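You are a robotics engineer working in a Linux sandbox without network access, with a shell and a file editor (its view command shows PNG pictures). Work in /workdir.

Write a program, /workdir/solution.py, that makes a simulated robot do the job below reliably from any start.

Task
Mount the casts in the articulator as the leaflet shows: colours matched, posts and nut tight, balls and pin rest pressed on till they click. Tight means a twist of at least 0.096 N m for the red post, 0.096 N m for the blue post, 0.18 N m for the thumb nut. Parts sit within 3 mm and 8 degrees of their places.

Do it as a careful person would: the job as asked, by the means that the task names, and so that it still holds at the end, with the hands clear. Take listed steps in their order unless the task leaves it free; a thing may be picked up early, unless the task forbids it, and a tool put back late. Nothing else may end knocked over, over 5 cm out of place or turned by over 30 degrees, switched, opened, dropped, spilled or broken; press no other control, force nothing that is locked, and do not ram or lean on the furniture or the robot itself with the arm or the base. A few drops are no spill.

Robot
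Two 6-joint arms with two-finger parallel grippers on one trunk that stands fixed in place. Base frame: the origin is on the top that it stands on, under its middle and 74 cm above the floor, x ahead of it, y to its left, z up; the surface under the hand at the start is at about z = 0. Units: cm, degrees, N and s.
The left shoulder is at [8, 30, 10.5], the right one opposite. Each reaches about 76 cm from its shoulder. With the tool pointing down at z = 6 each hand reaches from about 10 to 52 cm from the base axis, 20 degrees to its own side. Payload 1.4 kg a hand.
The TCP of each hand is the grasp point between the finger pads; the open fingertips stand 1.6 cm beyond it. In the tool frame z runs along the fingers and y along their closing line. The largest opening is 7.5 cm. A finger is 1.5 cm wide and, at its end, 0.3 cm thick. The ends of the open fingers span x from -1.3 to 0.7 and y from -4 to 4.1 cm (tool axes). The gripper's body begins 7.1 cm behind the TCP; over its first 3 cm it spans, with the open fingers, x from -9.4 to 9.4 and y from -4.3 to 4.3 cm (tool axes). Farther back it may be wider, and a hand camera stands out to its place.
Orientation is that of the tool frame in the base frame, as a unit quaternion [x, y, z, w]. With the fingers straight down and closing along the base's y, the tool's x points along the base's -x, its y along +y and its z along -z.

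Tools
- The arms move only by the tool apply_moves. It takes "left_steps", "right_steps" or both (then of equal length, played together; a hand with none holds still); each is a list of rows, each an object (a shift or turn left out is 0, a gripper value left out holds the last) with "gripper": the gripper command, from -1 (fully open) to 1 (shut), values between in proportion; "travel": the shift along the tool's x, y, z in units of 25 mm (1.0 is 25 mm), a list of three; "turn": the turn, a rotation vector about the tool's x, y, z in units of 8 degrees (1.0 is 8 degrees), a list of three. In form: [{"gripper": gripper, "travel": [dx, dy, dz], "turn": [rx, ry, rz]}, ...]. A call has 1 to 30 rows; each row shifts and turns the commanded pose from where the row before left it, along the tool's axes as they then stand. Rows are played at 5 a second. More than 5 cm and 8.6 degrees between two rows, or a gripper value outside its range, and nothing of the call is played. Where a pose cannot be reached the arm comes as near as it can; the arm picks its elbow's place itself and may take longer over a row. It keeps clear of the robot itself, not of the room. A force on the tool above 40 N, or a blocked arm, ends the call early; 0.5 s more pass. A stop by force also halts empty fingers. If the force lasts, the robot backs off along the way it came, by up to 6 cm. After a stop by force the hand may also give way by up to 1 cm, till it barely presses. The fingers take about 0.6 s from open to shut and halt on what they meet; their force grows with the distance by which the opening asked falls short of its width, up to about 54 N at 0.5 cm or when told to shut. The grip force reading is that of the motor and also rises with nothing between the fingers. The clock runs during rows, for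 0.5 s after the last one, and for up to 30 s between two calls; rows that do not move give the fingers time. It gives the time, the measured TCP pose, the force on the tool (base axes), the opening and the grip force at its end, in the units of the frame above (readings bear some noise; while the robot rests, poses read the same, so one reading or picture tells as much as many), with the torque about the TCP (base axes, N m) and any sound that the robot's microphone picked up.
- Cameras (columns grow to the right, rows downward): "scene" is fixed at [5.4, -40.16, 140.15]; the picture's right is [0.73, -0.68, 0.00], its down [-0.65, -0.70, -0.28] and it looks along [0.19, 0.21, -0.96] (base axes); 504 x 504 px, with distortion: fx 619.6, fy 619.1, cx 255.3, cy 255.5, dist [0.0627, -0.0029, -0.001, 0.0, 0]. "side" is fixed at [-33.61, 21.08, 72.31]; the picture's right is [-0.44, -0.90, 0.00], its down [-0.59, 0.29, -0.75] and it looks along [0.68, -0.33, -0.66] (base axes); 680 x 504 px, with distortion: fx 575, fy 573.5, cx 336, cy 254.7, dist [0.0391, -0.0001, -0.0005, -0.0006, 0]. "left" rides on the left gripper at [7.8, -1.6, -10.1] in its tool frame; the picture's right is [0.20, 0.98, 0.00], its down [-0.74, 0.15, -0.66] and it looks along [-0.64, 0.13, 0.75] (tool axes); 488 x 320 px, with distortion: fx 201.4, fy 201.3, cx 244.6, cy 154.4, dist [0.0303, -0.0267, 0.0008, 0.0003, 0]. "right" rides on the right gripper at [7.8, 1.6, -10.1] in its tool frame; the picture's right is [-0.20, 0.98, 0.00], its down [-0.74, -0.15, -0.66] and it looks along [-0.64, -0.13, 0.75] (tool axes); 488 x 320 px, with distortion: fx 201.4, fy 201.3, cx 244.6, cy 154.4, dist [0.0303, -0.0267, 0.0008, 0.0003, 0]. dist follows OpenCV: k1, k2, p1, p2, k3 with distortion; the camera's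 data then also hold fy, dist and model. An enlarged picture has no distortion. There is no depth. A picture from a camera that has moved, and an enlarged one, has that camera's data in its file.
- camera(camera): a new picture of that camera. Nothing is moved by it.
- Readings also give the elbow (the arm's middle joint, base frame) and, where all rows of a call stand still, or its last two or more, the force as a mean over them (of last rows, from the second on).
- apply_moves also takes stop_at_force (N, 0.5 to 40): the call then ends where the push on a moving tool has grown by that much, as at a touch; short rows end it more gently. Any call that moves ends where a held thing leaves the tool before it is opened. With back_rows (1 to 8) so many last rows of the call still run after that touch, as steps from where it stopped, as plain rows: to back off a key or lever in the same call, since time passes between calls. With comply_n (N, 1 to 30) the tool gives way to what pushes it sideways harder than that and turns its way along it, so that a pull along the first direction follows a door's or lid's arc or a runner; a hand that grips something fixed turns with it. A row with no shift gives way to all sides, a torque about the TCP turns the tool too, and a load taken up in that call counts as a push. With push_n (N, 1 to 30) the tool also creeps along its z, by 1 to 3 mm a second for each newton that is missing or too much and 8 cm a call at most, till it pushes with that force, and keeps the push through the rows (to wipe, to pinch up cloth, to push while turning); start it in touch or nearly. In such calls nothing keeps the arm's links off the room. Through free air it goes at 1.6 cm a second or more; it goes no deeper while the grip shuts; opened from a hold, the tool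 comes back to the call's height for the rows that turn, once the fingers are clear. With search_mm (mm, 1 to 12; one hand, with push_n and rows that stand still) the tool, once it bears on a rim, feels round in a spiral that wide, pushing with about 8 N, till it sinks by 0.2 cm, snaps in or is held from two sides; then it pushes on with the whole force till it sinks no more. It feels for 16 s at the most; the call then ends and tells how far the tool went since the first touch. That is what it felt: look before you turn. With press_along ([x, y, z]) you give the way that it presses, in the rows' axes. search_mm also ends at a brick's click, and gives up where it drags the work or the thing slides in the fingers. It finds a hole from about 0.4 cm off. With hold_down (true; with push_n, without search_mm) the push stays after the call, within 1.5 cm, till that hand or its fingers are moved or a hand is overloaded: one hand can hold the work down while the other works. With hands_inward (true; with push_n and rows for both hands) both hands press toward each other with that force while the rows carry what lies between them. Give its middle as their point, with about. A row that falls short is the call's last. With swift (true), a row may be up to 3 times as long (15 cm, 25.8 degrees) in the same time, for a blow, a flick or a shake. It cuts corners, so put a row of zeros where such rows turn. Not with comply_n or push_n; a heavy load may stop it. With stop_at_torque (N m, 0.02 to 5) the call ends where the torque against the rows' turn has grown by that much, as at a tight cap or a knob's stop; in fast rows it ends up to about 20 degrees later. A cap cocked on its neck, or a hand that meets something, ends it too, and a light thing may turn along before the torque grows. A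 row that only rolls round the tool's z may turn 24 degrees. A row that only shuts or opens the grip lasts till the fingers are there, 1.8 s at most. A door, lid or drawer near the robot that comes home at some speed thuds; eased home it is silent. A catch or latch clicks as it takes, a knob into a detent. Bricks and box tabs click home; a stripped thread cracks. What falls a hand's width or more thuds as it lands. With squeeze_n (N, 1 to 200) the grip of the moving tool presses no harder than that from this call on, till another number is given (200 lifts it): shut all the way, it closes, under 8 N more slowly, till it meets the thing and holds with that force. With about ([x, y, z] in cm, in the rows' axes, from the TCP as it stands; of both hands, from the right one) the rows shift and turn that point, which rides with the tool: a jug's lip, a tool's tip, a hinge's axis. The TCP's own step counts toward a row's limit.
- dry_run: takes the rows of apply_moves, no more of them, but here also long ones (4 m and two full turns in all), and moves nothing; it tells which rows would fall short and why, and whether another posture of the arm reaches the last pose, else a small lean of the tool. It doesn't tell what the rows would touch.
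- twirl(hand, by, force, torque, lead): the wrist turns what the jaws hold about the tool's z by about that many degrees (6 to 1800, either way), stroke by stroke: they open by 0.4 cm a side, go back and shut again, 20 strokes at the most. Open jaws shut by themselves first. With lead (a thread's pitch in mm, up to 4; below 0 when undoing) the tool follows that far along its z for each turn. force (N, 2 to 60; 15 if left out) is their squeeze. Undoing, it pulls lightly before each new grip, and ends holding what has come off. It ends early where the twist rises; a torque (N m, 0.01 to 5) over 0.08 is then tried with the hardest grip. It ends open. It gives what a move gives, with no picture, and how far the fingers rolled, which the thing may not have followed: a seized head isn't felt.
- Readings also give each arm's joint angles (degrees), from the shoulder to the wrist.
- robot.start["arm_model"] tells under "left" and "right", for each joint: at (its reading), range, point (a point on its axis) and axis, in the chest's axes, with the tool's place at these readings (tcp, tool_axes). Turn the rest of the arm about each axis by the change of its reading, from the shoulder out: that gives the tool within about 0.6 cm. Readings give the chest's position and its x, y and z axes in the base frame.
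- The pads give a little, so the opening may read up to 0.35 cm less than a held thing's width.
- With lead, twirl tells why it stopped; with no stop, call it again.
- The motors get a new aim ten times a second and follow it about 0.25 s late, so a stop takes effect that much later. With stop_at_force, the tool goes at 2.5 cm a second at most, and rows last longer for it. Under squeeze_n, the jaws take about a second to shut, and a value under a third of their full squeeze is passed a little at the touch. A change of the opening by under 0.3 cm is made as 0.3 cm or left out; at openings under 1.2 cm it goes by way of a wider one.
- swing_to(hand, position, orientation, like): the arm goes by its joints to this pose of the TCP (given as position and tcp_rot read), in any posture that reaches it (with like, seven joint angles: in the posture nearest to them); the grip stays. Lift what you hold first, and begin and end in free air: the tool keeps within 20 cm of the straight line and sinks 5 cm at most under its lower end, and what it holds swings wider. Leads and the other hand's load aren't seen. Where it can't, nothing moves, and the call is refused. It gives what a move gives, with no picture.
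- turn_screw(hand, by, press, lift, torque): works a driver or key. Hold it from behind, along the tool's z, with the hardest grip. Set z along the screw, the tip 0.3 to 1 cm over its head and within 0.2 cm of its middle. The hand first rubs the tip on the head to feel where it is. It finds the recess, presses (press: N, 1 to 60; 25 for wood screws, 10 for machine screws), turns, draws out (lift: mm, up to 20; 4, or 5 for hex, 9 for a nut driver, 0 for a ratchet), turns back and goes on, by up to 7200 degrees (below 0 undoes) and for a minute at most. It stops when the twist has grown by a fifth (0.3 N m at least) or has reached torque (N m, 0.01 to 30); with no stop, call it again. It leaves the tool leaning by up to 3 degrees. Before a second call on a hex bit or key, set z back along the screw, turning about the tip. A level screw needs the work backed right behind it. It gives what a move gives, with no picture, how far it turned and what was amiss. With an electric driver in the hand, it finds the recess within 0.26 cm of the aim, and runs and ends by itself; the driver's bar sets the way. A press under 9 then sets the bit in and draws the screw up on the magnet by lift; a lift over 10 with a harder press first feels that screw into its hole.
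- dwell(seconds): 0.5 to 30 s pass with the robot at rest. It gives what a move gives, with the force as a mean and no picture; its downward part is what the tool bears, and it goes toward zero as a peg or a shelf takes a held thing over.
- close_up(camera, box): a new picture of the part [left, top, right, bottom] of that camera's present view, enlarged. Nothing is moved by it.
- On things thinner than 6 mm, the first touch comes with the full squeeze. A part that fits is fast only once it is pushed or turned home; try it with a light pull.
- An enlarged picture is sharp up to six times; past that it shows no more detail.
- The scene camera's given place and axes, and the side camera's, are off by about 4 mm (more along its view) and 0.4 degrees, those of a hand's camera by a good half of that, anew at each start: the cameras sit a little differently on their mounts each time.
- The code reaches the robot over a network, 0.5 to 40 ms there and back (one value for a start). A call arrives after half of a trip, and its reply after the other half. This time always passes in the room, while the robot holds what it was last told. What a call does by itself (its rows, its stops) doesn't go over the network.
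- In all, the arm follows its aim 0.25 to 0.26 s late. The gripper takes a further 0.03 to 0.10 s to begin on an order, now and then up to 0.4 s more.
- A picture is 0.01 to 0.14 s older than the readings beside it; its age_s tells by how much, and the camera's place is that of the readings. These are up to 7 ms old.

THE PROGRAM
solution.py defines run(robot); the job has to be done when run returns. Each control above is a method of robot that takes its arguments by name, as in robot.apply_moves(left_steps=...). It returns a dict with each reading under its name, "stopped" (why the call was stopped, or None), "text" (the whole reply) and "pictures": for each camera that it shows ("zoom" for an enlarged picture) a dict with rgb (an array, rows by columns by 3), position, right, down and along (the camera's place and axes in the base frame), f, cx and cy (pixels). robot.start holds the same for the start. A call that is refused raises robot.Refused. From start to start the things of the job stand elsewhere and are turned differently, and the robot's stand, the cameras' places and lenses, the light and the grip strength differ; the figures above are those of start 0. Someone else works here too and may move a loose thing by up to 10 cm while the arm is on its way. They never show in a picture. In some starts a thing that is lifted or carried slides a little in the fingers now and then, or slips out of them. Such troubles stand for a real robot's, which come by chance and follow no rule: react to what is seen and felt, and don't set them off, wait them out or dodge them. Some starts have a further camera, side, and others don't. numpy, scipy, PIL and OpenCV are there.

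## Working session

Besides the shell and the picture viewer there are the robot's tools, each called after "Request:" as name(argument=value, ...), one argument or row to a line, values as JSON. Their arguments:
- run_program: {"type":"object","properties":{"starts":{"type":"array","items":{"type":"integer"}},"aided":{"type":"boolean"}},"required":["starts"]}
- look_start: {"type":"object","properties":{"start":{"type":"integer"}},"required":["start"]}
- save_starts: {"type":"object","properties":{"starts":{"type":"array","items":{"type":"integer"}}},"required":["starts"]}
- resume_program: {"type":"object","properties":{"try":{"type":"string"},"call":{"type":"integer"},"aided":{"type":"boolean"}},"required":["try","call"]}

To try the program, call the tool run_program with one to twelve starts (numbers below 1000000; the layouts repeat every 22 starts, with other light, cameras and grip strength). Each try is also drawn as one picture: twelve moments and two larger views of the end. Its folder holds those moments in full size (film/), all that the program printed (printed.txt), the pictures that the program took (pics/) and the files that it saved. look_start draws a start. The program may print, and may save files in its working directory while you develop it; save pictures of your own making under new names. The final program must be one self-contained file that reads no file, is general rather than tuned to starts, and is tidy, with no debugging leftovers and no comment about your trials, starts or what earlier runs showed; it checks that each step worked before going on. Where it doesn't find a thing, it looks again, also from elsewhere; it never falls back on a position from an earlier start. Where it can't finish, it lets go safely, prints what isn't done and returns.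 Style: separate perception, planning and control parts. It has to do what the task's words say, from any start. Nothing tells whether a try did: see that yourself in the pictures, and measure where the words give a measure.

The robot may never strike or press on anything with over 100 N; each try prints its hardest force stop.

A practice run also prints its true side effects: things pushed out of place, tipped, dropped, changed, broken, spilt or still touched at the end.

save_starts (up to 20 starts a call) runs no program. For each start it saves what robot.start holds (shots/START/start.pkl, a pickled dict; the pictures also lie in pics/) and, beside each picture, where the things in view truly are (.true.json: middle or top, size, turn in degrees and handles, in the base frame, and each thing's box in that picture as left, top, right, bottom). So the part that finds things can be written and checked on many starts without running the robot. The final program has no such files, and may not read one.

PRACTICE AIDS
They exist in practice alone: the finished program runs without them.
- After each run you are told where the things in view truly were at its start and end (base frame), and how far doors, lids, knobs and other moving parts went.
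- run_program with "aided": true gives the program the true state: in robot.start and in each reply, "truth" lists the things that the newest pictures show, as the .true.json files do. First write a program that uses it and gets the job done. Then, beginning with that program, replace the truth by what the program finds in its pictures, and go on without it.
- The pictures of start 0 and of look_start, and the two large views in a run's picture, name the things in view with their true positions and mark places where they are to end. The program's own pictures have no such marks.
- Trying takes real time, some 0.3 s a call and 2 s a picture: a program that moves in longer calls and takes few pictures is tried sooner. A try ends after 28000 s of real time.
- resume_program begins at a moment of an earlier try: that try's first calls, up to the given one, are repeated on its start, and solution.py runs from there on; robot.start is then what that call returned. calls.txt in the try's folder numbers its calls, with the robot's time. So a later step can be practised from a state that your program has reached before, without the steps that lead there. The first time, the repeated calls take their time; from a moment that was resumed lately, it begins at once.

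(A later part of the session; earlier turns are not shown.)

```bash
cd /workdir && cat src/h_skills.py
```

```text
# ======================================================================================
# Control: taking, placing, screwing and pressing
# ======================================================================================

PITCH, HARDEST = 0.1, 200
WRIST_FRICTION = 0.08
STACK = "lower cast", "wax bite", "upper cast", "orange plate"
LOOKOUTS = 16
TIP = (0, 0, 1.55)
PECKS = 16


class Hunt:
    """Where a part goes on, counted from where it seems to; each miss makes a spot less likely."""
    SPOTS = level(grid_of([(-0.45, -0.45), (0.46, 0.46)], 0.03), 0)

    def __init__(self):
        self.odds = self.near(np.zeros(3), 0.12)

    def near(self, spots, width=0.06):
        return np.exp(-(norm(self.SPOTS - spots) / width) ** 2 / 2)

    def best(self):
        return self.SPOTS[(self.near(self.SPOTS[:, None]) @ self.odds).argmax()]

    def missed(self, spot):
        self.odds *= 1 - 0.9 * self.near(spot)


class Bench:
    """The robot at its table, with the skills that the job is made of."""

    def __init__(self, robot):
        self.belief = Belief()
        for side in SIDES:
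            chain = Chain(robot.start["arm_model"][side], np.array(robot.start["chest position"]))
            self.belief.add_hand(side, chain, robot.start)
        self.eyes = Eyes(robot, self.belief)
        self.finder = Finder(self.belief, self.eyes)
        self.planner = Planner(self.belief, self.finder)
        self.arms = {side: Arm(robot, side, self.belief, self.eyes, self.planner.guards[side]) for side in SIDES}
        self.calibrated, self.turned, self.leg, self.base_slid = set(), {}, None, False

    def go(self, arm, joints, opening=None):
        if joints is None:
            raise Trouble(f"the {arm.side} arm does not reach there")
        arm.travel(self.planner.route(arm.side, joints, max(arm.opening, opening or 0)), opening)
        for name in self.planner.held(arm.side):
            self.loosen_in_hand(name, (0.02, 0.005, 0.02), (0.1, 0.5, 0.1))

    def go_over(self, arm, T, height, opening=None):
        """Go to well over a pose, and at least to a little over this height above it."""
        self.go(arm, self.planner.over(arm.side, T, height + np.array([2.5, 1.5, 0.8]), opening or arm.opening), opening)

    def park(self, arm, posture):
        if norm(arm.hand.joints - posture) > 5 * DEG:
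            self.go(arm, posture)

    def use(self, side):
        """Get one arm ready for work: the other one out of its way, and its own errors measured."""
        arm = self.arms[side]
        other = SIDES[side == "left"]
        self.park(self.arms[other], self.planner.parked(other))
        self.planner.working = side
        if side not in self.calibrated and self.belief.known(["base"]):
            self.calibrate(arm)
        return arm

    def calibrate(self, arm):
        for roll in (0, 60, -60):
            joints = self.planner.viewpoint(arm.side, point(self.belief.pose("base"), SHAPES["base"].centre), roll)
            if joints is not None:
                self.go(arm, joints, FULL_OPENING)
                self.eyes.see_fingers(arm.side)
                if not self.eyes.look(arm.side, ["base"])["base"].good and not roll:
                    raise Unseen("base")
        self.calibrated.add(arm.side)

    def lookouts(self):
        """Move the arms from one posture to the next; yields the camera that each one gives a new view."""
        yield "scene"
        if self.planner.working:
            yield self.planner.working
        for swings in ((0, 0), (-30, -30), (45, -30), (-30, 45)):
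            for swing, side in sorted(zip(swings, SIDES)):
                posture = PARKINGS[0] + np.eye(6)[0] * swing * DEG
                with contextlib.suppress(Trouble):
                    self.park(self.arms[side], posture if self.planner.keeps_in(side, posture) else PARKINGS[0])
            yield "scene"
        for _ in range(LOOKOUTS):
            with contextlib.suppress(Trouble):
                yield self.look_down_on(self.finder.next_spot(), 18).side

    def look_down_on(self, spot, distance):
        """Bring the camera of the hand that gets there best over a spot; returns that arm."""
        for side in sorted(SIDES, key=lambda side: abs(norm(self.arms[side].chain.foot - spot) - 30)):
            if self.planner.viewpoint(side, spot, 0, distance) is not None:
                break
        self.go(self.use(side), self.planner.viewpoint(side, spot, 0, distance), FULL_OPENING)
        return self.arms[side]

    def find(self, names):
        """Search for things till all are found but for mere scenery."""
        for name in names:
            self.finder.lose(name)
        for camera in self.lookouts():
            names = self.finder.search(camera, names)
            if not set(names) - set(SCENERY[1:]):
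                return
        if set(names) - set(SCENERY):
            raise Trouble(f"not found: {', '.join(names)}")

    def loosen_in_hand(self, name, shift, turn):
        """Allow for a slide of a held part, given along the tool's axes."""
        back = adjoint(inverse(self.belief.frames[name].pose))
        self.belief.loosen(name, back @ spread(shift, turn) @ back.T)

    def sight(self, arm, name):
        """Look at a part that is to be taken; where it does not plainly match, search the hand's whole view for it."""
        fit, T = self.eyes.look(arm.side, [name])[name], self.belief.pose(name)
        if fit.match < SURE_MATCH and self.belief.frames[name].parent is None:
            if self.finder.search(arm.side, [name]):
                self.rest_on_table(name, T, T)
                fit = self.eyes.look(arm.side, [name])[name]
            elif min(norm(self.belief.pose(name)[:3, 3] - T[:3, 3]) + 5 * gap(self.belief.pose(name), T @ turn)[1] for turn in alike(name, T)) > 2:
                raise Trouble(f"the {name} lies otherwise than was thought")
            else:
                return
        if not fit.good:
            raise Unseen(name)

    def reach_for(self, arm, name, grip, lift):
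        """Bring the open fingers around a part, looking at it on the way."""
        def aim(height=0.0):
            return shifted(grip.on(self.belief.pose(name)), height * Z)

        over = self.corners(name)[:, 2].max() - carry(aim(), PAD)[:, 2].min()
        above = self.planner.eased(arm.side, aim(over + 2.5))
        aside = None if above is None else self.planner.aside(arm.side, above, grip.opening)
        if aside is not None:
            self.go(arm, aside, grip.opening)
            self.eyes.look(arm.side, [name])
        self.go_over(arm, aim(), over, grip.opening)
        self.sight(arm, name)
        arm.glide(aim(max(min(lift, over + 0.4), 0.6)), 1.5)
        self.eyes.look(arm.side, [name])
        arm.settle(aim(), within=(0.12, 0.1))
        self.eyes.look(arm.side, [name])
        arm.settle(aim(), within=(0.15, 0.12))

    def take(self, arm, step, grip):
        name = step.name
        lift = step.entry + 0.7 if self.belief.frames[name].parent == "base" else step.lift
        self.reach_for(arm, name, grip, lift)
        swing = gap(grip.on(self.belief.pose(name)), self.belief.pose(name) @ grip.pose)[1] / DEG
        arm.fingers(0, squeeze_n=step.squeeze)
        if swing > 5:
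            arm.call("dwell", seconds=0.5)
        if abs(arm.opening - grip.width) > 0.65:
            raise Trouble(f"the fingers missed the {name}")
        self.belief.hang(name, arm.side)
        self.loosen_in_hand(name, (0.04, 0.15, 0.03), (1.5, 0.7, 3.0))
        if swing > 5:
            self.belief.put(name, arm.side, inverse(grip.pose), spread(0.1, swing / 3))
        arm.glide(shifted(arm.pose, lift * Z))
        self.eyes.look(arm.side, [name])
        if arm.opening < grip.width - 0.7:
            raise Trouble(f"the {name} slid out of the fingers")

    def tool_for(self, name, T):
        """Where the hand has to be for the part that it holds to be at T."""
        return T @ inverse(self.belief.frames[name].pose)

    def watch(self, arm, name, onto, wide=False):
        """Look at a held part and at what it goes onto."""
        foot = self.belief.pose(name)[:3, 3]
        around = foot + level(circle(10.0 if wide else 3.0), -min(foot[2], 5.0 if wide else 1.5))
        return self.eyes.look(arm.side, [name, *onto], np.vstack([self.corners(name), around]))

    def watch_base(self, arm, step):
        """Take a wide look at a held part over its seat, and make sure that the articulator is still there."""
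        fits = self.watch(arm, step.name, step.onto, wide=True)
        in_view = [fits[name] for name in self.finder.family("base") if name in fits and fits[name].length > 5]
        if in_view and not any(fit.good for fit in in_view):
            raise Unseen("base")

    def corners(self, name):
        return carry(self.belief.pose(name), SHAPES[name].corners)

    def hold_at(self, arm, name, T, within=0.06, tries=3):
        arm.settle(self.tool_for(name, T), self.belief.frames[name].pose[:3, 3], (within, 0.15), tries)

    def line_up(self, arm, name, onto, goal, height):
        """Hold a part that high over its goal, till the cameras agree."""
        for attempt in range(4):
            self.hold_at(arm, name, shifted(goal(), height * Z))
            self.watch(arm, name, onto)
            if attempt == 0:
                self.eyes.look("scene", [name, *onto], np.vstack([self.corners(name), self.corners("base")]))
            miss = step_of(inverse(goal()) @ self.belief.pose(name))
            if norm(miss[:2]) < 0.08 and norm(miss[3:]) < 1.2 * DEG:
                return

    def height(self, name, goal):
        return self.belief.pose(name)[2, 3] - goal()[2, 3]

    def sink(self, arm, step, goal, aside):
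        """Lower a part under a light push till it stops; returns its height then."""
        name, stalls = step.name, 0
        height = self.height(name, goal)
        while height > step.rest + 0.1:
            inside = height < step.entry - 0.3
            here = (self.belief.pose(name)[:3, 3] - goal()[:3, 3]) * (1, 1, 0)
            stride = (0.5 if stalls else 1.5) if inside else max(height - step.entry, 0) + 0.5
            target = (here / 2 if inside else aside) + max(height - stride, step.rest - 0.3) * Z
            arm.glide(self.tool_for(name, shifted(goal(), target)), 0.3, learn=False)
            self.loosen_in_hand(name, 0.02, 0.5)
            self.watch(arm, name, step.onto)
            before, height = height, self.height(name, goal)
            stalls = stalls + 1 if height > before - 0.1 else 0
            held_up = height > target[2] + 0.3 and abs(height - step.entry) < 0.2
            if held_up or stalls > (2 if inside and height > step.rest + step.falls else 0):
                break
        return height

    def lower(self, arm, step, goal):
        """Line a held part up over its goal and lower it; where it lands on a rim, try around that spot."""
        name = step.name
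        self.go_over(arm, self.tool_for(name, goal()), step.entry)
        self.watch_base(arm, step)
        arm.glide(self.tool_for(name, shifted(goal(), (step.entry + 0.7) * Z)))
        self.watch_base(arm, step)
        hunt = Hunt()
        for _ in range(PECKS):
            aside = hunt.best()
            self.line_up(arm, name, step.onto, lambda: shifted(goal(), aside), step.entry + 0.3)
            height = self.sink(arm, step, goal, aside)
            if height < step.rest + step.falls:
                return
            hunt.missed((self.belief.pose(name)[:3, 3] - goal()[:3, 3]) * (1, 1, 0))
            if abs(height - step.entry) < 0.3:
                self.correct_height(name, "base", step.entry - 0.05 - height)
            arm.glide(shifted(arm.pose, (step.entry + 0.4 - height) * Z), learn=False)
        raise Trouble(f"the {name} does not go on")

    def set_down(self, arm, name, T):
        """Stand or lay a held part on the table."""
        self.go_over(arm, self.tool_for(name, T), 0)
        self.watch(arm, name, ())
        self.hold_at(arm, name, shifted(T, 0.8 * Z), 0.2, 2)
        for depth in (0.1, 0.45, 0.8, 1.15):
            before = arm.pose[2, 3]
            arm.glide(self.tool_for(name, shifted(T, -depth * Z)), 0.3, learn=False)
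            if depth > 0.1 and arm.pose[2, 3] > before - 0.18:
                break
        self.correct_height(name, None, -self.height(name, lambda: T))

    def correct_height(self, name, support, by):
        """Take in that a held part, which bears on something, is so much higher than was believed."""
        T, slope = self.belief.relative(name, support)[0], np.r_[self.belief.pose(name)[2, :3], 0, 0, 0]
        self.belief.absorb([(name, support, shifted(T, by * Z), np.outer(slope, slope) / 0.1 ** 2, np.zeros(6))])

    def let_go(self, arm, name, grip, parent, T):
        """Open the fingers, so that the part comes to rest at the height and the lean of the pose T."""
        belief = self.belief
        arm.fingers(grip.opening)
        belief.hang(name, parent)
        fall = max(belief.pose(name)[2, 3] - T[2, 3], 0)
        belief.frames[name].pose = shifted(belief.frames[name].pose, -fall * Z)
        belief.loosen(name, spread((0.1, 0.1, 0.06 + fall / 2), (1.5, 1.5, 2.0 * (name not in ROUND_PARTS))))
        self.rise_off(arm, name)

    def rise_off(self, arm, name):
        self.rise(arm, self.corners(name)[:, 2].max() - carry(arm.pose, PAD)[:, 2].min() + 1.0)

    def rise(self, arm, height):
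        joints = self.planner.eased(arm.side, shifted(arm.pose, height * Z))
        with contextlib.suppress(Halted):
            arm.glide(shifted(arm.pose, height * Z) if joints is None else arm.hand.true_pose(joints))

    def seat(self, step):
        """Where a part belongs: on what it goes onto, as that truly stands."""
        base, under = self.belief.pose("base"), step.onto[0]
        foot = np.add(step.seat, step.entry * Z)
        astray = point(self.belief.pose(under) @ inverse(SEATS[under]), foot) - point(base, foot)
        if under in ROUND_PARTS:
            astray = point(self.belief.pose(under), (0, 0, foot[2] - SEATS[under][2, 3])) - point(base, foot)
        return shifted(base @ SEATS[step.name], astray * (1, 1, 0))

    def rest_on_table(self, name, T, like):
        """Believe a part to be about at T, with the height and the lean of the pose like."""
        T = pose((*T[:2, 3], like[2, 3]), rot(yaw_of(T @ inverse(like)) * Z) @ like[:3, :3])
        self.belief.put(name, None, T, spread(0.01, 0.1))
        self.belief.stir(name, 0.3, 3)

    def leave(self, name, leg):
        """Put a held part down on the table."""
        arm = self.use(leg.side)
        self.set_down(arm, name, leg.goal)
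        self.let_go(arm, name, leg.grip, None, leg.goal)
        self.rest_on_table(name, self.belief.pose(name), leg.goal)
        self.eyes.look(arm.side, [name])

    def slide_base(self, leg):
        arm = self.use(leg.side)
        self.reach_for(arm, "base", leg.grip, 1.5)
        arm.fingers(0, squeeze_n=40)
        self.belief.hang("base", arm.side)
        self.base_slid = True
        try:
            arm.settle(self.tool_for("base", shifted(leg.goal, 0.1 * Z)), within=(0.4, 0.4), tries=2, pace=0.5)
        finally:
            self.let_go(arm, "base", leg.grip, None, leg.goal)
            self.rest_on_table("base", self.belief.pose("base"), leg.goal)
            self.eyes.look(arm.side, ["base"])

    def inspect(self, name):
        """Take a near look at a loose part."""
        self.sight(self.look_down_on(point(self.belief.pose(name), SHAPES[name].centre), 10), name)

    def fetch(self, step):
        """Get a part into a grip in which it can go to its seat."""
        for _ in range(4):
            leg = self.planner.next_leg(step, self.seat(step))
            if leg is None:
                self.inspect(step.name)
                raise Trouble(f"no hand can bring the {step.name} to its place")
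            self.leg = leg
            self.take(self.use(leg.side), step, leg.grip)
            if leg.last:
                return
            self.leave(step.name, leg)
        raise Trouble(f"no good grip on the {step.name}")

    def place(self, step):
        """Put the held part on its seat, and make sure that it is there."""
        name, arm = step.name, self.use(self.leg.side)
        turn = flat_pose(0, 0, yaw_of(inverse(self.seat(step)) @ self.leg.goal))
        if name not in ROUND_PARTS:
            turn = min(alike(name, np.eye(4)), key=lambda one: gap(one, turn)[1])
        self.lower(arm, step, lambda: self.seat(step) @ turn)
        self.let_go(arm, name, self.leg.grip, "base", shifted(self.seat(step), step.rest * Z))
        self.check_seated(arm, step)

    def astray(self, step):
        """How far a part is off its seat: sideways, in height and by its turn."""
        T = inverse(self.seat(step)) @ self.belief.pose(step.name)
        turns = [flat_pose(0, 0, yaw_of(T))] if step.name in ROUND_PARTS else alike(step.name, T)
        return norm(T[:2, 3]), T[2, 3], min(gap(T, turn)[1] for turn in turns)

    def views_of(self, arm, name):
        """Yields cameras that see a thing, the hand's from one side after the other."""
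        yield arm.side
        yield "scene"
        for roll in (0, 60, -60):
            joints = self.planner.viewpoint(arm.side, point(self.belief.pose(name), SHAPES[name].centre), roll)
            if joints is not None:
                self.go(arm, joints)
                yield arm.side

    def check_seated(self, arm, step):
        name, match = step.name, 0
        for camera in self.views_of(arm, name):
            fit = self.eyes.look(camera, [name, *step.onto], self.corners(name))[name]
            match = max(match, fit.match * (fit.length > 1))
            if fit.good:
                break
        if match < 0.33:
            raise Unseen(name)
        aside, height, turn = self.astray(step)
        if aside > 0.4 or height > step.rest + 0.4 or turn > 8 * DEG:
            raise Trouble(f"the {name} does not sit right")
        self.bed_in(step, step.rest)

    def bed_in(self, step, height):
        """Take in that a part stands upright over its seat, at this height."""
        T = shifted(self.seat(step), height * Z)
        T = T @ flat_pose(0, 0, yaw_of(inverse(T) @ self.belief.pose(step.name)))
        self.belief.insist(step.name, "base", inverse(self.belief.pose("base")) @ T, 0.08, (0.7, 0.7, 90))

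    def press(self, step):
        """Press a part down with the fingertips, harder and harder till it clicks."""
        name = step.name
        way = self.planner.somehow(lambda: self.planner.approach(name, PRESSES[name]))
        if way is None:
            raise Trouble(f"no hand can press the {name}")
        side, grip = way
        arm = self.use(side)

        def aim(height):
            return shifted(self.belief.pose(name) @ grip.pose, height * Z)

        self.go_over(arm, aim(0), 0, grip.opening)
        self.eyes.look(side, [name, *step.onto], self.corners(name))
        for height in (0.5, 0.3):
            arm.settle(aim(height), TIP, (0.1, 0.15), 3)
            self.eyes.look(side, [name, *step.onto], self.corners(name))
        with contextlib.suppress(Trouble):
            for force in range(0, 37, 4):
                arm.bear_down(aim(-0.2), TIP, force)
                if arm.reading.get("heard"):
                    break
        clicked = arm.reading.get("heard")
        arm.regain_aim()
        self.rise(arm, 2.5)
        if not clicked:
            raise Trouble(f"the {name} did not click")
        self.belief.loosen(name, spread((0, 0, 0.3), 0))
        self.bed_in(step, 0)


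class Screwing:
    """One hand at work on a part that sits on its thread. Angles count clockwise."""

    def __init__(self, bench, step):
        self.bench, self.belief, self.step, self.name = bench, bench.belief, step, step.name
        way = bench.planner.somehow(lambda: bench.planner.sweep(self.name, self.thread(), SCREW_GRIPS[self.name]))
        if way is None:
            raise Trouble(f"no hand can turn the {self.name}")
        side, self.grip, self.reach = way
        self.arm, self.friction = bench.use(side), WRIST_FRICTION
        bench.turned.setdefault(self.name, 0.0)

    @property
    def to_go(self):
        return self.step.turns * TURN - self.bench.turned[self.name]

    def thread(self):
        """The pose of the part, with the base's axes."""
        return pose(self.belief.pose(self.name)[:3, 3], self.belief.pose("base")[:3, :3])

    def come(self):
        grip = replace(self.grip, pose=inverse(self.belief.pose(self.name)) @ self.thread() @ self.grip.pose)
        self.bench.reach_for(self.arm, self.name, grip, 0.6)

    def clamp(self, squeeze):
        self.arm.fingers(0, squeeze_n=squeeze)
        if abs(self.arm.opening - self.grip.width) > 0.6:
            raise Unseen(self.name)

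    def turn(self, start, end, sunk=-0.02, push=0.0):
        if start != end:
            angles = np.linspace(start, end, int(abs(end - start) / (8 * DEG)) + 2)
            spiral = pose(np.outer(angles * PITCH / TURN + sunk, -Z), rot(np.outer(angles, -Z)))
            self.arm.trace(self.thread() @ spiral @ self.grip.pose, push)

    def stroke(self, start, end, squeeze=HARDEST, push=0.0):
        """Grip at one angle, turn to another, let go and return; gives the twist met."""
        bench, arm, step = self.bench, self.arm, self.step
        self.turn(0, start)
        self.clamp(squeeze)
        self.turn(start, end, 0.08 * (end > start), push)
        twist = arm.twist
        bench.turned[self.name] += end - start
        arm.fingers(self.grip.opening)
        self.turn(end, 0)
        self.belief.loosen(self.name, spread((0.02, 0.02, 0.08), (0.2, 0.2, 0)))
        self.belief.stir("base", 0.05, 0.5)
        bench.watch(arm, self.name, step.onto)
        bench.bed_in(step, step.rest * max(self.to_go / (step.turns * TURN), 0))
        arm.settle(self.thread() @ self.grip.pose, within=(0.15, 0.15), tries=2)
        return twist

    def run_down(self):
        """Turn the part to just short of its seat, and learn what twist the wrist reads by its own friction."""
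        angle = self.to_go - 0.25 * TURN
        count = int(np.ceil(angle / self.reach))
        self.friction = np.median([self.stroke(0, angle / count, 20) for _ in range(count)] or [self.friction])

    def tighten(self, push=0.0):
        """Turn with the hardest grip till the twist has risen enough twice."""
        tight = 0
        while tight < 2 and self.to_go > -3 * TURN:
            twist = self.stroke(0, min(self.reach, max(self.to_go + 45 * DEG, 50 * DEG)), push=push)
            tight += twist - self.friction > self.step.twist
        self.bench.turned[self.name] = self.step.turns * TURN
        if not tight:
            raise Trouble(f"the {self.name} does not get tight")

    def run(self):
        self.come()
        self.run_down()
        self.tighten()
        self.bench.rise_off(self.arm, self.name)


class StackScrewing(Screwing):
    """Screws the nut on, which drags the loose stack of casts round with it and shifts it in its play."""

    def stack_yaw(self):
        for name in STACK:
            self.belief.stir(name, 0.1, 7)
        for camera in (self.arm.side, "scene"):
            self.bench.eyes.look(camera, ["upper cast", "upper arm", self.name], self.bench.corners("upper cast"))
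        return yaw_of(self.belief.relative("upper cast", "base")[0])

    def tighten(self, push=14.0):
        """Turning the nut back drags the stack back, and a push holds it there while the nut is turned home."""
        yaw = self.stack_yaw()
        for _ in range(3):
            for _ in range(5):
                if yaw > 0:
                    break
                self.stroke(min(45 * DEG - 6 * yaw, self.reach), 0, push=-2.0)
                yaw = self.stack_yaw()
            super().tighten(push if yaw < 5.5 * DEG else push / 3)
            yaw = self.stack_yaw()
            if abs(yaw) < 4.5 * DEG:
                return
            self.stroke(min(90 * DEG, self.reach), 0)
            yaw = self.stack_yaw()
        super().tighten(push)

    def off_centre(self):
        names = ["upper arm", "beam", "base", self.name]
        for name in (*STACK, "upper arm", self.name):
            self.belief.stir(name, 0.15, 1)
        for camera in self.bench.views_of(self.arm, self.name):
            self.bench.eyes.look(camera, names)
        return (self.belief.pose("upper arm") - self.belief.pose("base") @ SEATS["upper arm"])[:3, 3] * (1, 1, 0)

    def run(self):
        super().run()
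        for _ in range(3):
            off = self.off_centre()
            if norm(off) < 0.12:
                return
            self.come()
            self.clamp(20)
            self.arm.settle(shifted(self.arm.pose, -off), within=(0.05, 0.2), tries=3)
            self.arm.fingers(self.grip.opening)
            self.bench.rise_off(self.arm, self.name)
```

```bash
cd /workdir && cat src/i_job.py src/f_steps.py src/g_arm.py
```

```text
# ======================================================================================
# The job
# ======================================================================================

ATTEMPTS = 7


class Job:
    """Goes through the leaflet's steps, and gets over what goes wrong in each."""

    def __init__(self, robot):
        self.bench = Bench(robot)
        self.belief, self.placed, self.done = self.bench.belief, set(), []

    def survey(self):
        bench = self.bench
        lost = bench.finder.search("scene", [name for name in SHAPES if name not in IN_BOARD])
        for arm in bench.arms.values():
            bench.park(arm, PARKINGS[0])
        bench.find(lost)

    def get_ready(self):
        """Measure the errors of both arms, and slide the base a little if a stud is too near an arm's foot."""
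        bench = self.bench
        for side in sorted(set(SIDES) - bench.calibrated, reverse=True):
            bench.use(side)
        leg = None if self.placed or bench.base_slid or self.belief.root(STEPS[0].name) else bench.planner.room_for_posts()
        if leg:
            bench.slide_base(leg)

    def keep_track(self):
        """Find again whatever has been moved or lost."""
        loose = [n for n in SHAPES if self.belief.frames[n].parent is None]
        known = self.belief.known(loose)
        lost = self.bench.finder.gone(known) + [n for n in loose if n not in known and n not in SCENERY]
        if lost:
            self.bench.find(lost)

    def attempt(self, step):
        bench = self.bench
        self.keep_track()
        self.get_ready()
        if step.name not in self.placed:
            if self.belief.root(step.name) is None:
                bench.fetch(step)
            bench.place(step)
            self.placed.add(step.name)
        if step.turns:
            (Screwing if step.onto[0] == "base" else StackScrewing)(bench, step).run()
        if step.pressed:
            bench.press(step)

    def recover(self, step, trouble, regrip):
        """Get the hand clear, find out where the part is, and put it down if it needs a new grip."""
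        bench, name = self.bench, step.name
        arm = bench.arms[bench.planner.working or "left"]
        arm.call("dwell", seconds=0.5)
        held = self.belief.root(name) == arm.side
        aside, height, _ = bench.astray(step)
        if held and arm.opening > bench.leg.grip.width - 0.7:
            bench.rise(arm, max(step.entry + 1 - height, 1) if aside < 1.5 else 1)
            if regrip or not bench.leg.last:
                self.put_away(name)
        else:
            arm.fingers(min(max(arm.opening, 1) + 1.3, FULL_OPENING))
            bench.rise(arm, 3)
            if held:
                self.find_dropped(step, arm, aside < 0.6)
        if isinstance(trouble, Unseen):
            self.relocate(trouble.name)

    def put_away(self, name, fall=0.0):
        bench = self.bench
        legs = bench.planner.put_away(bench.leg.side, name, bench.leg.grip, fall)
        if legs:
            bench.leave(name, legs[0])

    def find_dropped(self, step, arm, over_seat):
        """A part that slipped out right over its seat may have gone on by itself."""
        bench, name = self.bench, step.name
        if over_seat:
            self.belief.put(name, "base", pose(np.add(step.seat, step.rest * Z)), spread((0.2, 0.2, 0.3), 3))
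            bench.check_seated(arm, step)
            self.placed.add(name)
        else:
            bench.finder.lose(name)

    def relocate(self, name):
        """Search for a thing; one that stood in the board may have been moved with that."""
        self.placed.discard(name)
        if self.belief.frames[name].parent == "board":
            self.bench.find(["board"])
            if self.bench.eyes.look("scene", [name])[name].match > 0.35:
                return
        self.bench.find([name])

    def do(self, step):
        trouble = None
        for attempt in range(ATTEMPTS):
            self.bench.planner.restless = 0.7 * max(attempt - 1, 0)
            try:
                if trouble:
                    self.recover(step, trouble, regrip=attempt % 2 == 0)
                self.attempt(step)
                self.done.append(step.name)
                return
            except Trouble as new:
                trouble = new
        self.give_up(step)
        raise trouble

    def give_up(self, step):
        """Leave the part on the table if it is still in the hand."""
        with contextlib.suppress(Trouble):
            self.recover(step, Trouble(), regrip=True)
        for fall in (0.0, 0.6, 1.2):
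            with contextlib.suppress(Trouble):
                if self.belief.root(step.name):
                    self.put_away(step.name, fall)

    def withdraw(self):
        for arm in self.bench.arms.values():
            with contextlib.suppress(Trouble):
                self.bench.park(arm, PARKINGS[0])


def run(robot):
    job = Job(robot)
    try:
        job.survey()
        for step in STEPS:
            job.do(step)
    except Trouble as trouble:
        print(f"Stopped: {trouble}. Not done: {', '.join(step.name for step in STEPS if step.name not in job.done)}.")
    job.withdraw()
# ======================================================================================
# Planning: the leaflet's steps
# ======================================================================================


@dataclass
class Step:
    """How one part goes on. Its seat is given in the base's frame, and the heights count from there.

    The part first meets what it goes onto at the height entry, and sinks to the height rest;
    it may be let go so much higher as it falls by itself. One that is screwed goes on by so many
    turns, till it bears the twist (N m).
    """
    name: str
    seat: tuple
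    onto: tuple
    entry: float
    rest: float = 0.0
    falls: float = 0.25
    lift: float = 1.5
    squeeze: float = 20.0
    pressed: bool = False
    turns: int = 0
    twist: float = 0.0


STEPS = [
    Step("blue post", (5.5, 5.8, 1.5), ("base",), 1.2, 0.42, lift=2.0, squeeze=25, turns=4, twist=0.096),
    Step("red post", (-5.5, 5.8, 1.5), ("base",), 1.2, 0.42, lift=2.0, squeeze=25, turns=4, twist=0.096),
    Step("beam", (0, 5.8, 8.3), ("base", "red post", "blue post"), 2.0, squeeze=30),
    Step("blue ball", (5.5, 5.8, 9.3), ("blue post", "beam"), 1.0, 0.2, 0.55, squeeze=35, pressed=True),
    Step("red ball", (-5.5, 5.8, 9.3), ("red post", "beam"), 1.0, 0.2, 0.55, squeeze=35, pressed=True),
    Step("green plate", (0, 0, 1.5), ("base",), 0.6),
    Step("pin rest", (0, -6.8, 1.5), ("base",), 0.7, 0.2, pressed=True),
    Step("lower cast", (0, 0, 2.5), ("green plate",), 0.6),
    Step("wax bite", (0, 0.55, 5.8), ("lower cast",), 0.5, squeeze=4),
    Step("upper cast", (0, 0, 6.4), ("wax bite", "lower cast"), 0.7),
    Step("orange plate", (0, 0, 10.15), ("upper cast",), 0.6),
    Step("upper arm", (0, 0, 10.85), ("orange plate", "red ball", "blue ball"), 2.1, squeeze=40),
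    Step("incisal pin", (0, -6.8, 2.7), ("upper arm",), 9.6, lift=3.5, squeeze=30),
    Step("thumb nut", (0, 0, 12.05), ("orange plate", "upper arm"), 1.15, 0.57, turns=6, twist=0.18),
]
SEATS = {"base": np.eye(4)} | {step.name: pose(step.seat) for step in STEPS}




# ======================================================================================
# Control: moving one arm
# ======================================================================================

FRICTION = np.array([0.15, 0.33, 0.33, 0.33, 0.22, 0.18]) * DEG
STIFFNESS = np.array([80, 80, 80, 10, 10, 10]) * 100.0


class Trouble(Exception):
    """A step that did not work out."""


class Halted(Trouble):
    """The robot kept an arm from coming nearer to its own body."""


class Touched(Trouble):
    """An arm met something on its way."""


class Unseen(Trouble):
    """A thing is not where it was believed to be."""

    def __init__(self, name):
        super().__init__(f"the {name} is not where it was")
        self.name = name


def rows_between(A, B, shift=4.8, turn=8.4 * DEG):
    """Rows of apply_moves that take the commanded pose from A to B."""
    distance, angle = gap(A, B)
    way = between(A, B, np.linspace(0, 1, int(max(distance / shift, angle / turn)) + 2))
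    return [{"travel": (s[:3] / 2.5).tolist(), "turn": (s[3:] / (8 * DEG)).tolist()}
            for s in step_of(inverse(way[:-1]) @ way[1:])]


class Arm:
    """Moves one hand to true poses, in spite of the errors of its readings and of friction."""

    def __init__(self, robot, side, belief, eyes, guard):
        self.robot, self.side, self.belief, self.eyes, self.guard = robot, side, belief, eyes, guard
        self.hand = belief.hands[side]
        self.chain, self.reading = self.hand.chain, robot.start
        self.aim, self.droop = reading_pose(robot.start, side), np.zeros(6)
        self.aim_known = self.leaning = False

    @property
    def pose(self):
        return self.hand.pose

    @property
    def opening(self):
        return self.reading[f"{self.side}_grip_width"]

    @property
    def force(self):
        return np.array(self.reading.get(f"{self.side}_mean force", self.reading[f"{self.side}_contact_force"]))

    @property
    def twist(self):
        """The torque about the upright that works against a clockwise turn, with the joints' friction in it."""
        return self.reading[f"{self.side}_wrist_torque"][2]

    def call(self, control, **arguments):
        try:
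            self.reading = getattr(self.robot, control)(**arguments)
        except self.robot.Refused as refusal:
            self.lose_aim()
            raise Trouble(f"the robot refused a move: {refusal}") from refusal
        for side in SIDES:
            self.belief.follow(side, self.reading)
            self.eyes.openings[side] = self.reading[f"{side}_grip_width"]
        if self.reading["stopped"] or "out of reach" in self.reading["text"]:
            self.lose_aim()
        if "left the tool" in (self.reading["stopped"] or ""):
            raise Trouble(f"a part slipped out of the {self.side} hand")
        leant, self.leaning = self.leaning, " leant on " in self.reading["text"]
        if self.leaning and not leant:
            raise Touched(f"the {self.side} arm touched something")
        short = re.search(r"short by ([\d.]+) cm and ([\d.]+) deg", self.reading["text"])
        if short and "would meet" in self.reading["text"]:
            self.guard.note_halt(self.hand.joints, self.opening)
            raise Halted(f"the {self.side} arm came too near to the robot")
        if short and (float(short[1]) > 1 or float(short[2]) > 4):
            raise Trouble(f"the {self.side} arm fell {short[0]}rees")
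        return self.reading

    def lose_aim(self):
        """After a stop or a control that moves by itself, the commanded pose is only roughly known."""
        self.aim, self.aim_known = self.chain.forward(self.hand.joints + self.droop), False

    def regain_aim(self):
        if not self.aim_known:
            self.aim = self.chain.forward(self.chain.within(self.hand.joints + self.droop))
            with contextlib.suppress(Trouble):
                self.call("swing_to", hand=self.side, position=self.aim[:3, 3].tolist(),
                          orientation=Rotation.from_matrix(self.aim[:3, :3]).as_quat().tolist(),
                          like=self.reading[f"{self.side}_joint angles"])
                self.aim_known = not self.reading["stopped"]

    def command(self, postures, gripper=None):
        """Command these postures one after the other."""
        aims = [self.aim, *self.chain.forward(self.chain.within(np.array(postures)))]
        rows = [(row, b) for a, b in zip(aims, aims[1:]) for row in rows_between(a, b)]
        for first in range(0, len(rows), 30):
            steps = [row if gripper is None else dict(row, gripper=gripper) for row, _ in rows[first:first + 30]]
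            self.aim = aims[-1]
            if self.call("apply_moves", **{f"{self.side}_steps": steps})["stopped"]:
                raise Touched(f"the {self.side} arm was {self.reading['stopped']}")

    def _postures(self, way):
        """The postures for true poses that lead on from here in small steps."""
        postures, slack = self.hand.joints_for(way)
        if slack.min() < -5 * DEG or np.abs(np.diff(postures, axis=0, prepend=[self.hand.joints])).max() > 25 * DEG:
            raise Trouble(f"the {self.side} arm does not reach there")
        return postures

    def _lead(self, goal):
        """The readings at which the joints are truly at goal, and how far the command must lead them."""
        way = goal - self.hand.joints - self.hand.play
        goal = goal - np.clip(self.hand.play - 5 * way, -self.hand.PLAY, self.hand.PLAY)
        return goal, self.droop + np.clip(2.3 * (goal - self.hand.joints), -FRICTION, FRICTION)

    def travel(self, route, opening=None):
        """Follow a route of postures through free air."""
        self.regain_aim()
        way = np.vstack([route[:1]] + [joint_way(a, b, 0.5)[1:] for a, b in zip(route, route[1:])])
        poses = self.chain.forward(way)
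        steps = step_of(inverse(poses[:-1]) @ poses[1:])
        effort = np.r_[0, np.cumsum(np.maximum(norm(steps[:, :3]) / 4.2, norm(steps[:, 3:]) / (7.6 * DEG)) + 1e-6)]
        paces = np.convolve(np.ones(int(effort[-1]) + 1), (0.3, 0.4, 0.3))
        marks = np.cumsum(paces) * effort[-1] / paces.sum()
        postures = np.array([np.interp(marks, effort, column) for column in way.T]).T
        lead = self.droop + np.clip(np.diff(postures, axis=0, prepend=way[:1]), -FRICTION, FRICTION)
        try:
            self.command(postures + lead, None if opening is None else gripper_value(opening))
        except Touched:
            self.back_out(way)
            raise

    def back_out(self, way):
        """Go back a little along a way on which the arm has met something, and shun that posture from now on."""
        met = self.hand.joints
        here = norm((way - met) * JOINT_WEIGHTS).argmin()
        self.command(way[max(here - 15, 0):here + 1:3][::-1] + self.droop)
        if norm((self.hand.joints - met) * JOINT_WEIGHTS) > 4:
            self.guard.touches.append(met)

    def glide(self, T, pace=1.0, learn=True):
        """Move straight to the true pose T, by pace cm a row at most."""
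        distance, angle = gap(self.pose, T)
        count = int(max(distance / pace, angle / (4 * DEG))) + 1
        way = self._postures(between(self.pose, T, np.arange(1, count + 1) / count))
        goal, lead = self._lead(way[-1])
        self.command(way + (goal - way[-1]) + lead)
        if learn:
            self.droop += 0.45 * np.clip(goal - self.hand.joints, -0.6 * DEG, 0.6 * DEG)

    def _give(self, joints, at, force):
        """How far the command must lie beyond postures for a point of the tool to push down with a force."""
        return -force * self.chain.rates(joints + self.hand.joint_errors(joints), at)[..., 2, :] / STIFFNESS

    def trace(self, way, push=0.0):
        """Follow true poses that lie a row apart, pushing down with a force."""
        postures = self._postures(way)
        lead = self.droop + np.clip(2 * np.diff(postures, axis=0), -FRICTION, FRICTION)
        self.command(postures[1:] + lead + self._give(postures[1:], (0, 0, 0), push))

    def bear_down(self, T, at, force):
        """Aim at the true pose T, and so far beyond it that a point of the tool pushes down with that force."""
        joints = self.hand.joints_for(T)[0]
        self.command([joints + self.droop + self._give(joints, at, force)] * 2)

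    def settle(self, T, at=(0, 0, 0), within=(0.06, 0.15), tries=5, pace=1.0):
        """Glide till a point of the tool is where T puts it, within a level and an upright tolerance."""
        for _ in range(tries):
            miss = point(T, at) - point(self.pose, at)
            if norm(miss[:2]) < within[0] and abs(miss[2]) < within[1] and gap(self.pose, T)[1] < 0.8 * DEG:
                return
            self.glide(T, pace)

    def fingers(self, opening, **options):
        return self.call("apply_moves", **{f"{self.side}_steps": [{"gripper": gripper_value(opening)}]}, **options)


def gripper_value(opening):
    return float(np.clip(1 - 2 * opening / FULL_OPENING, -1, 1))
```

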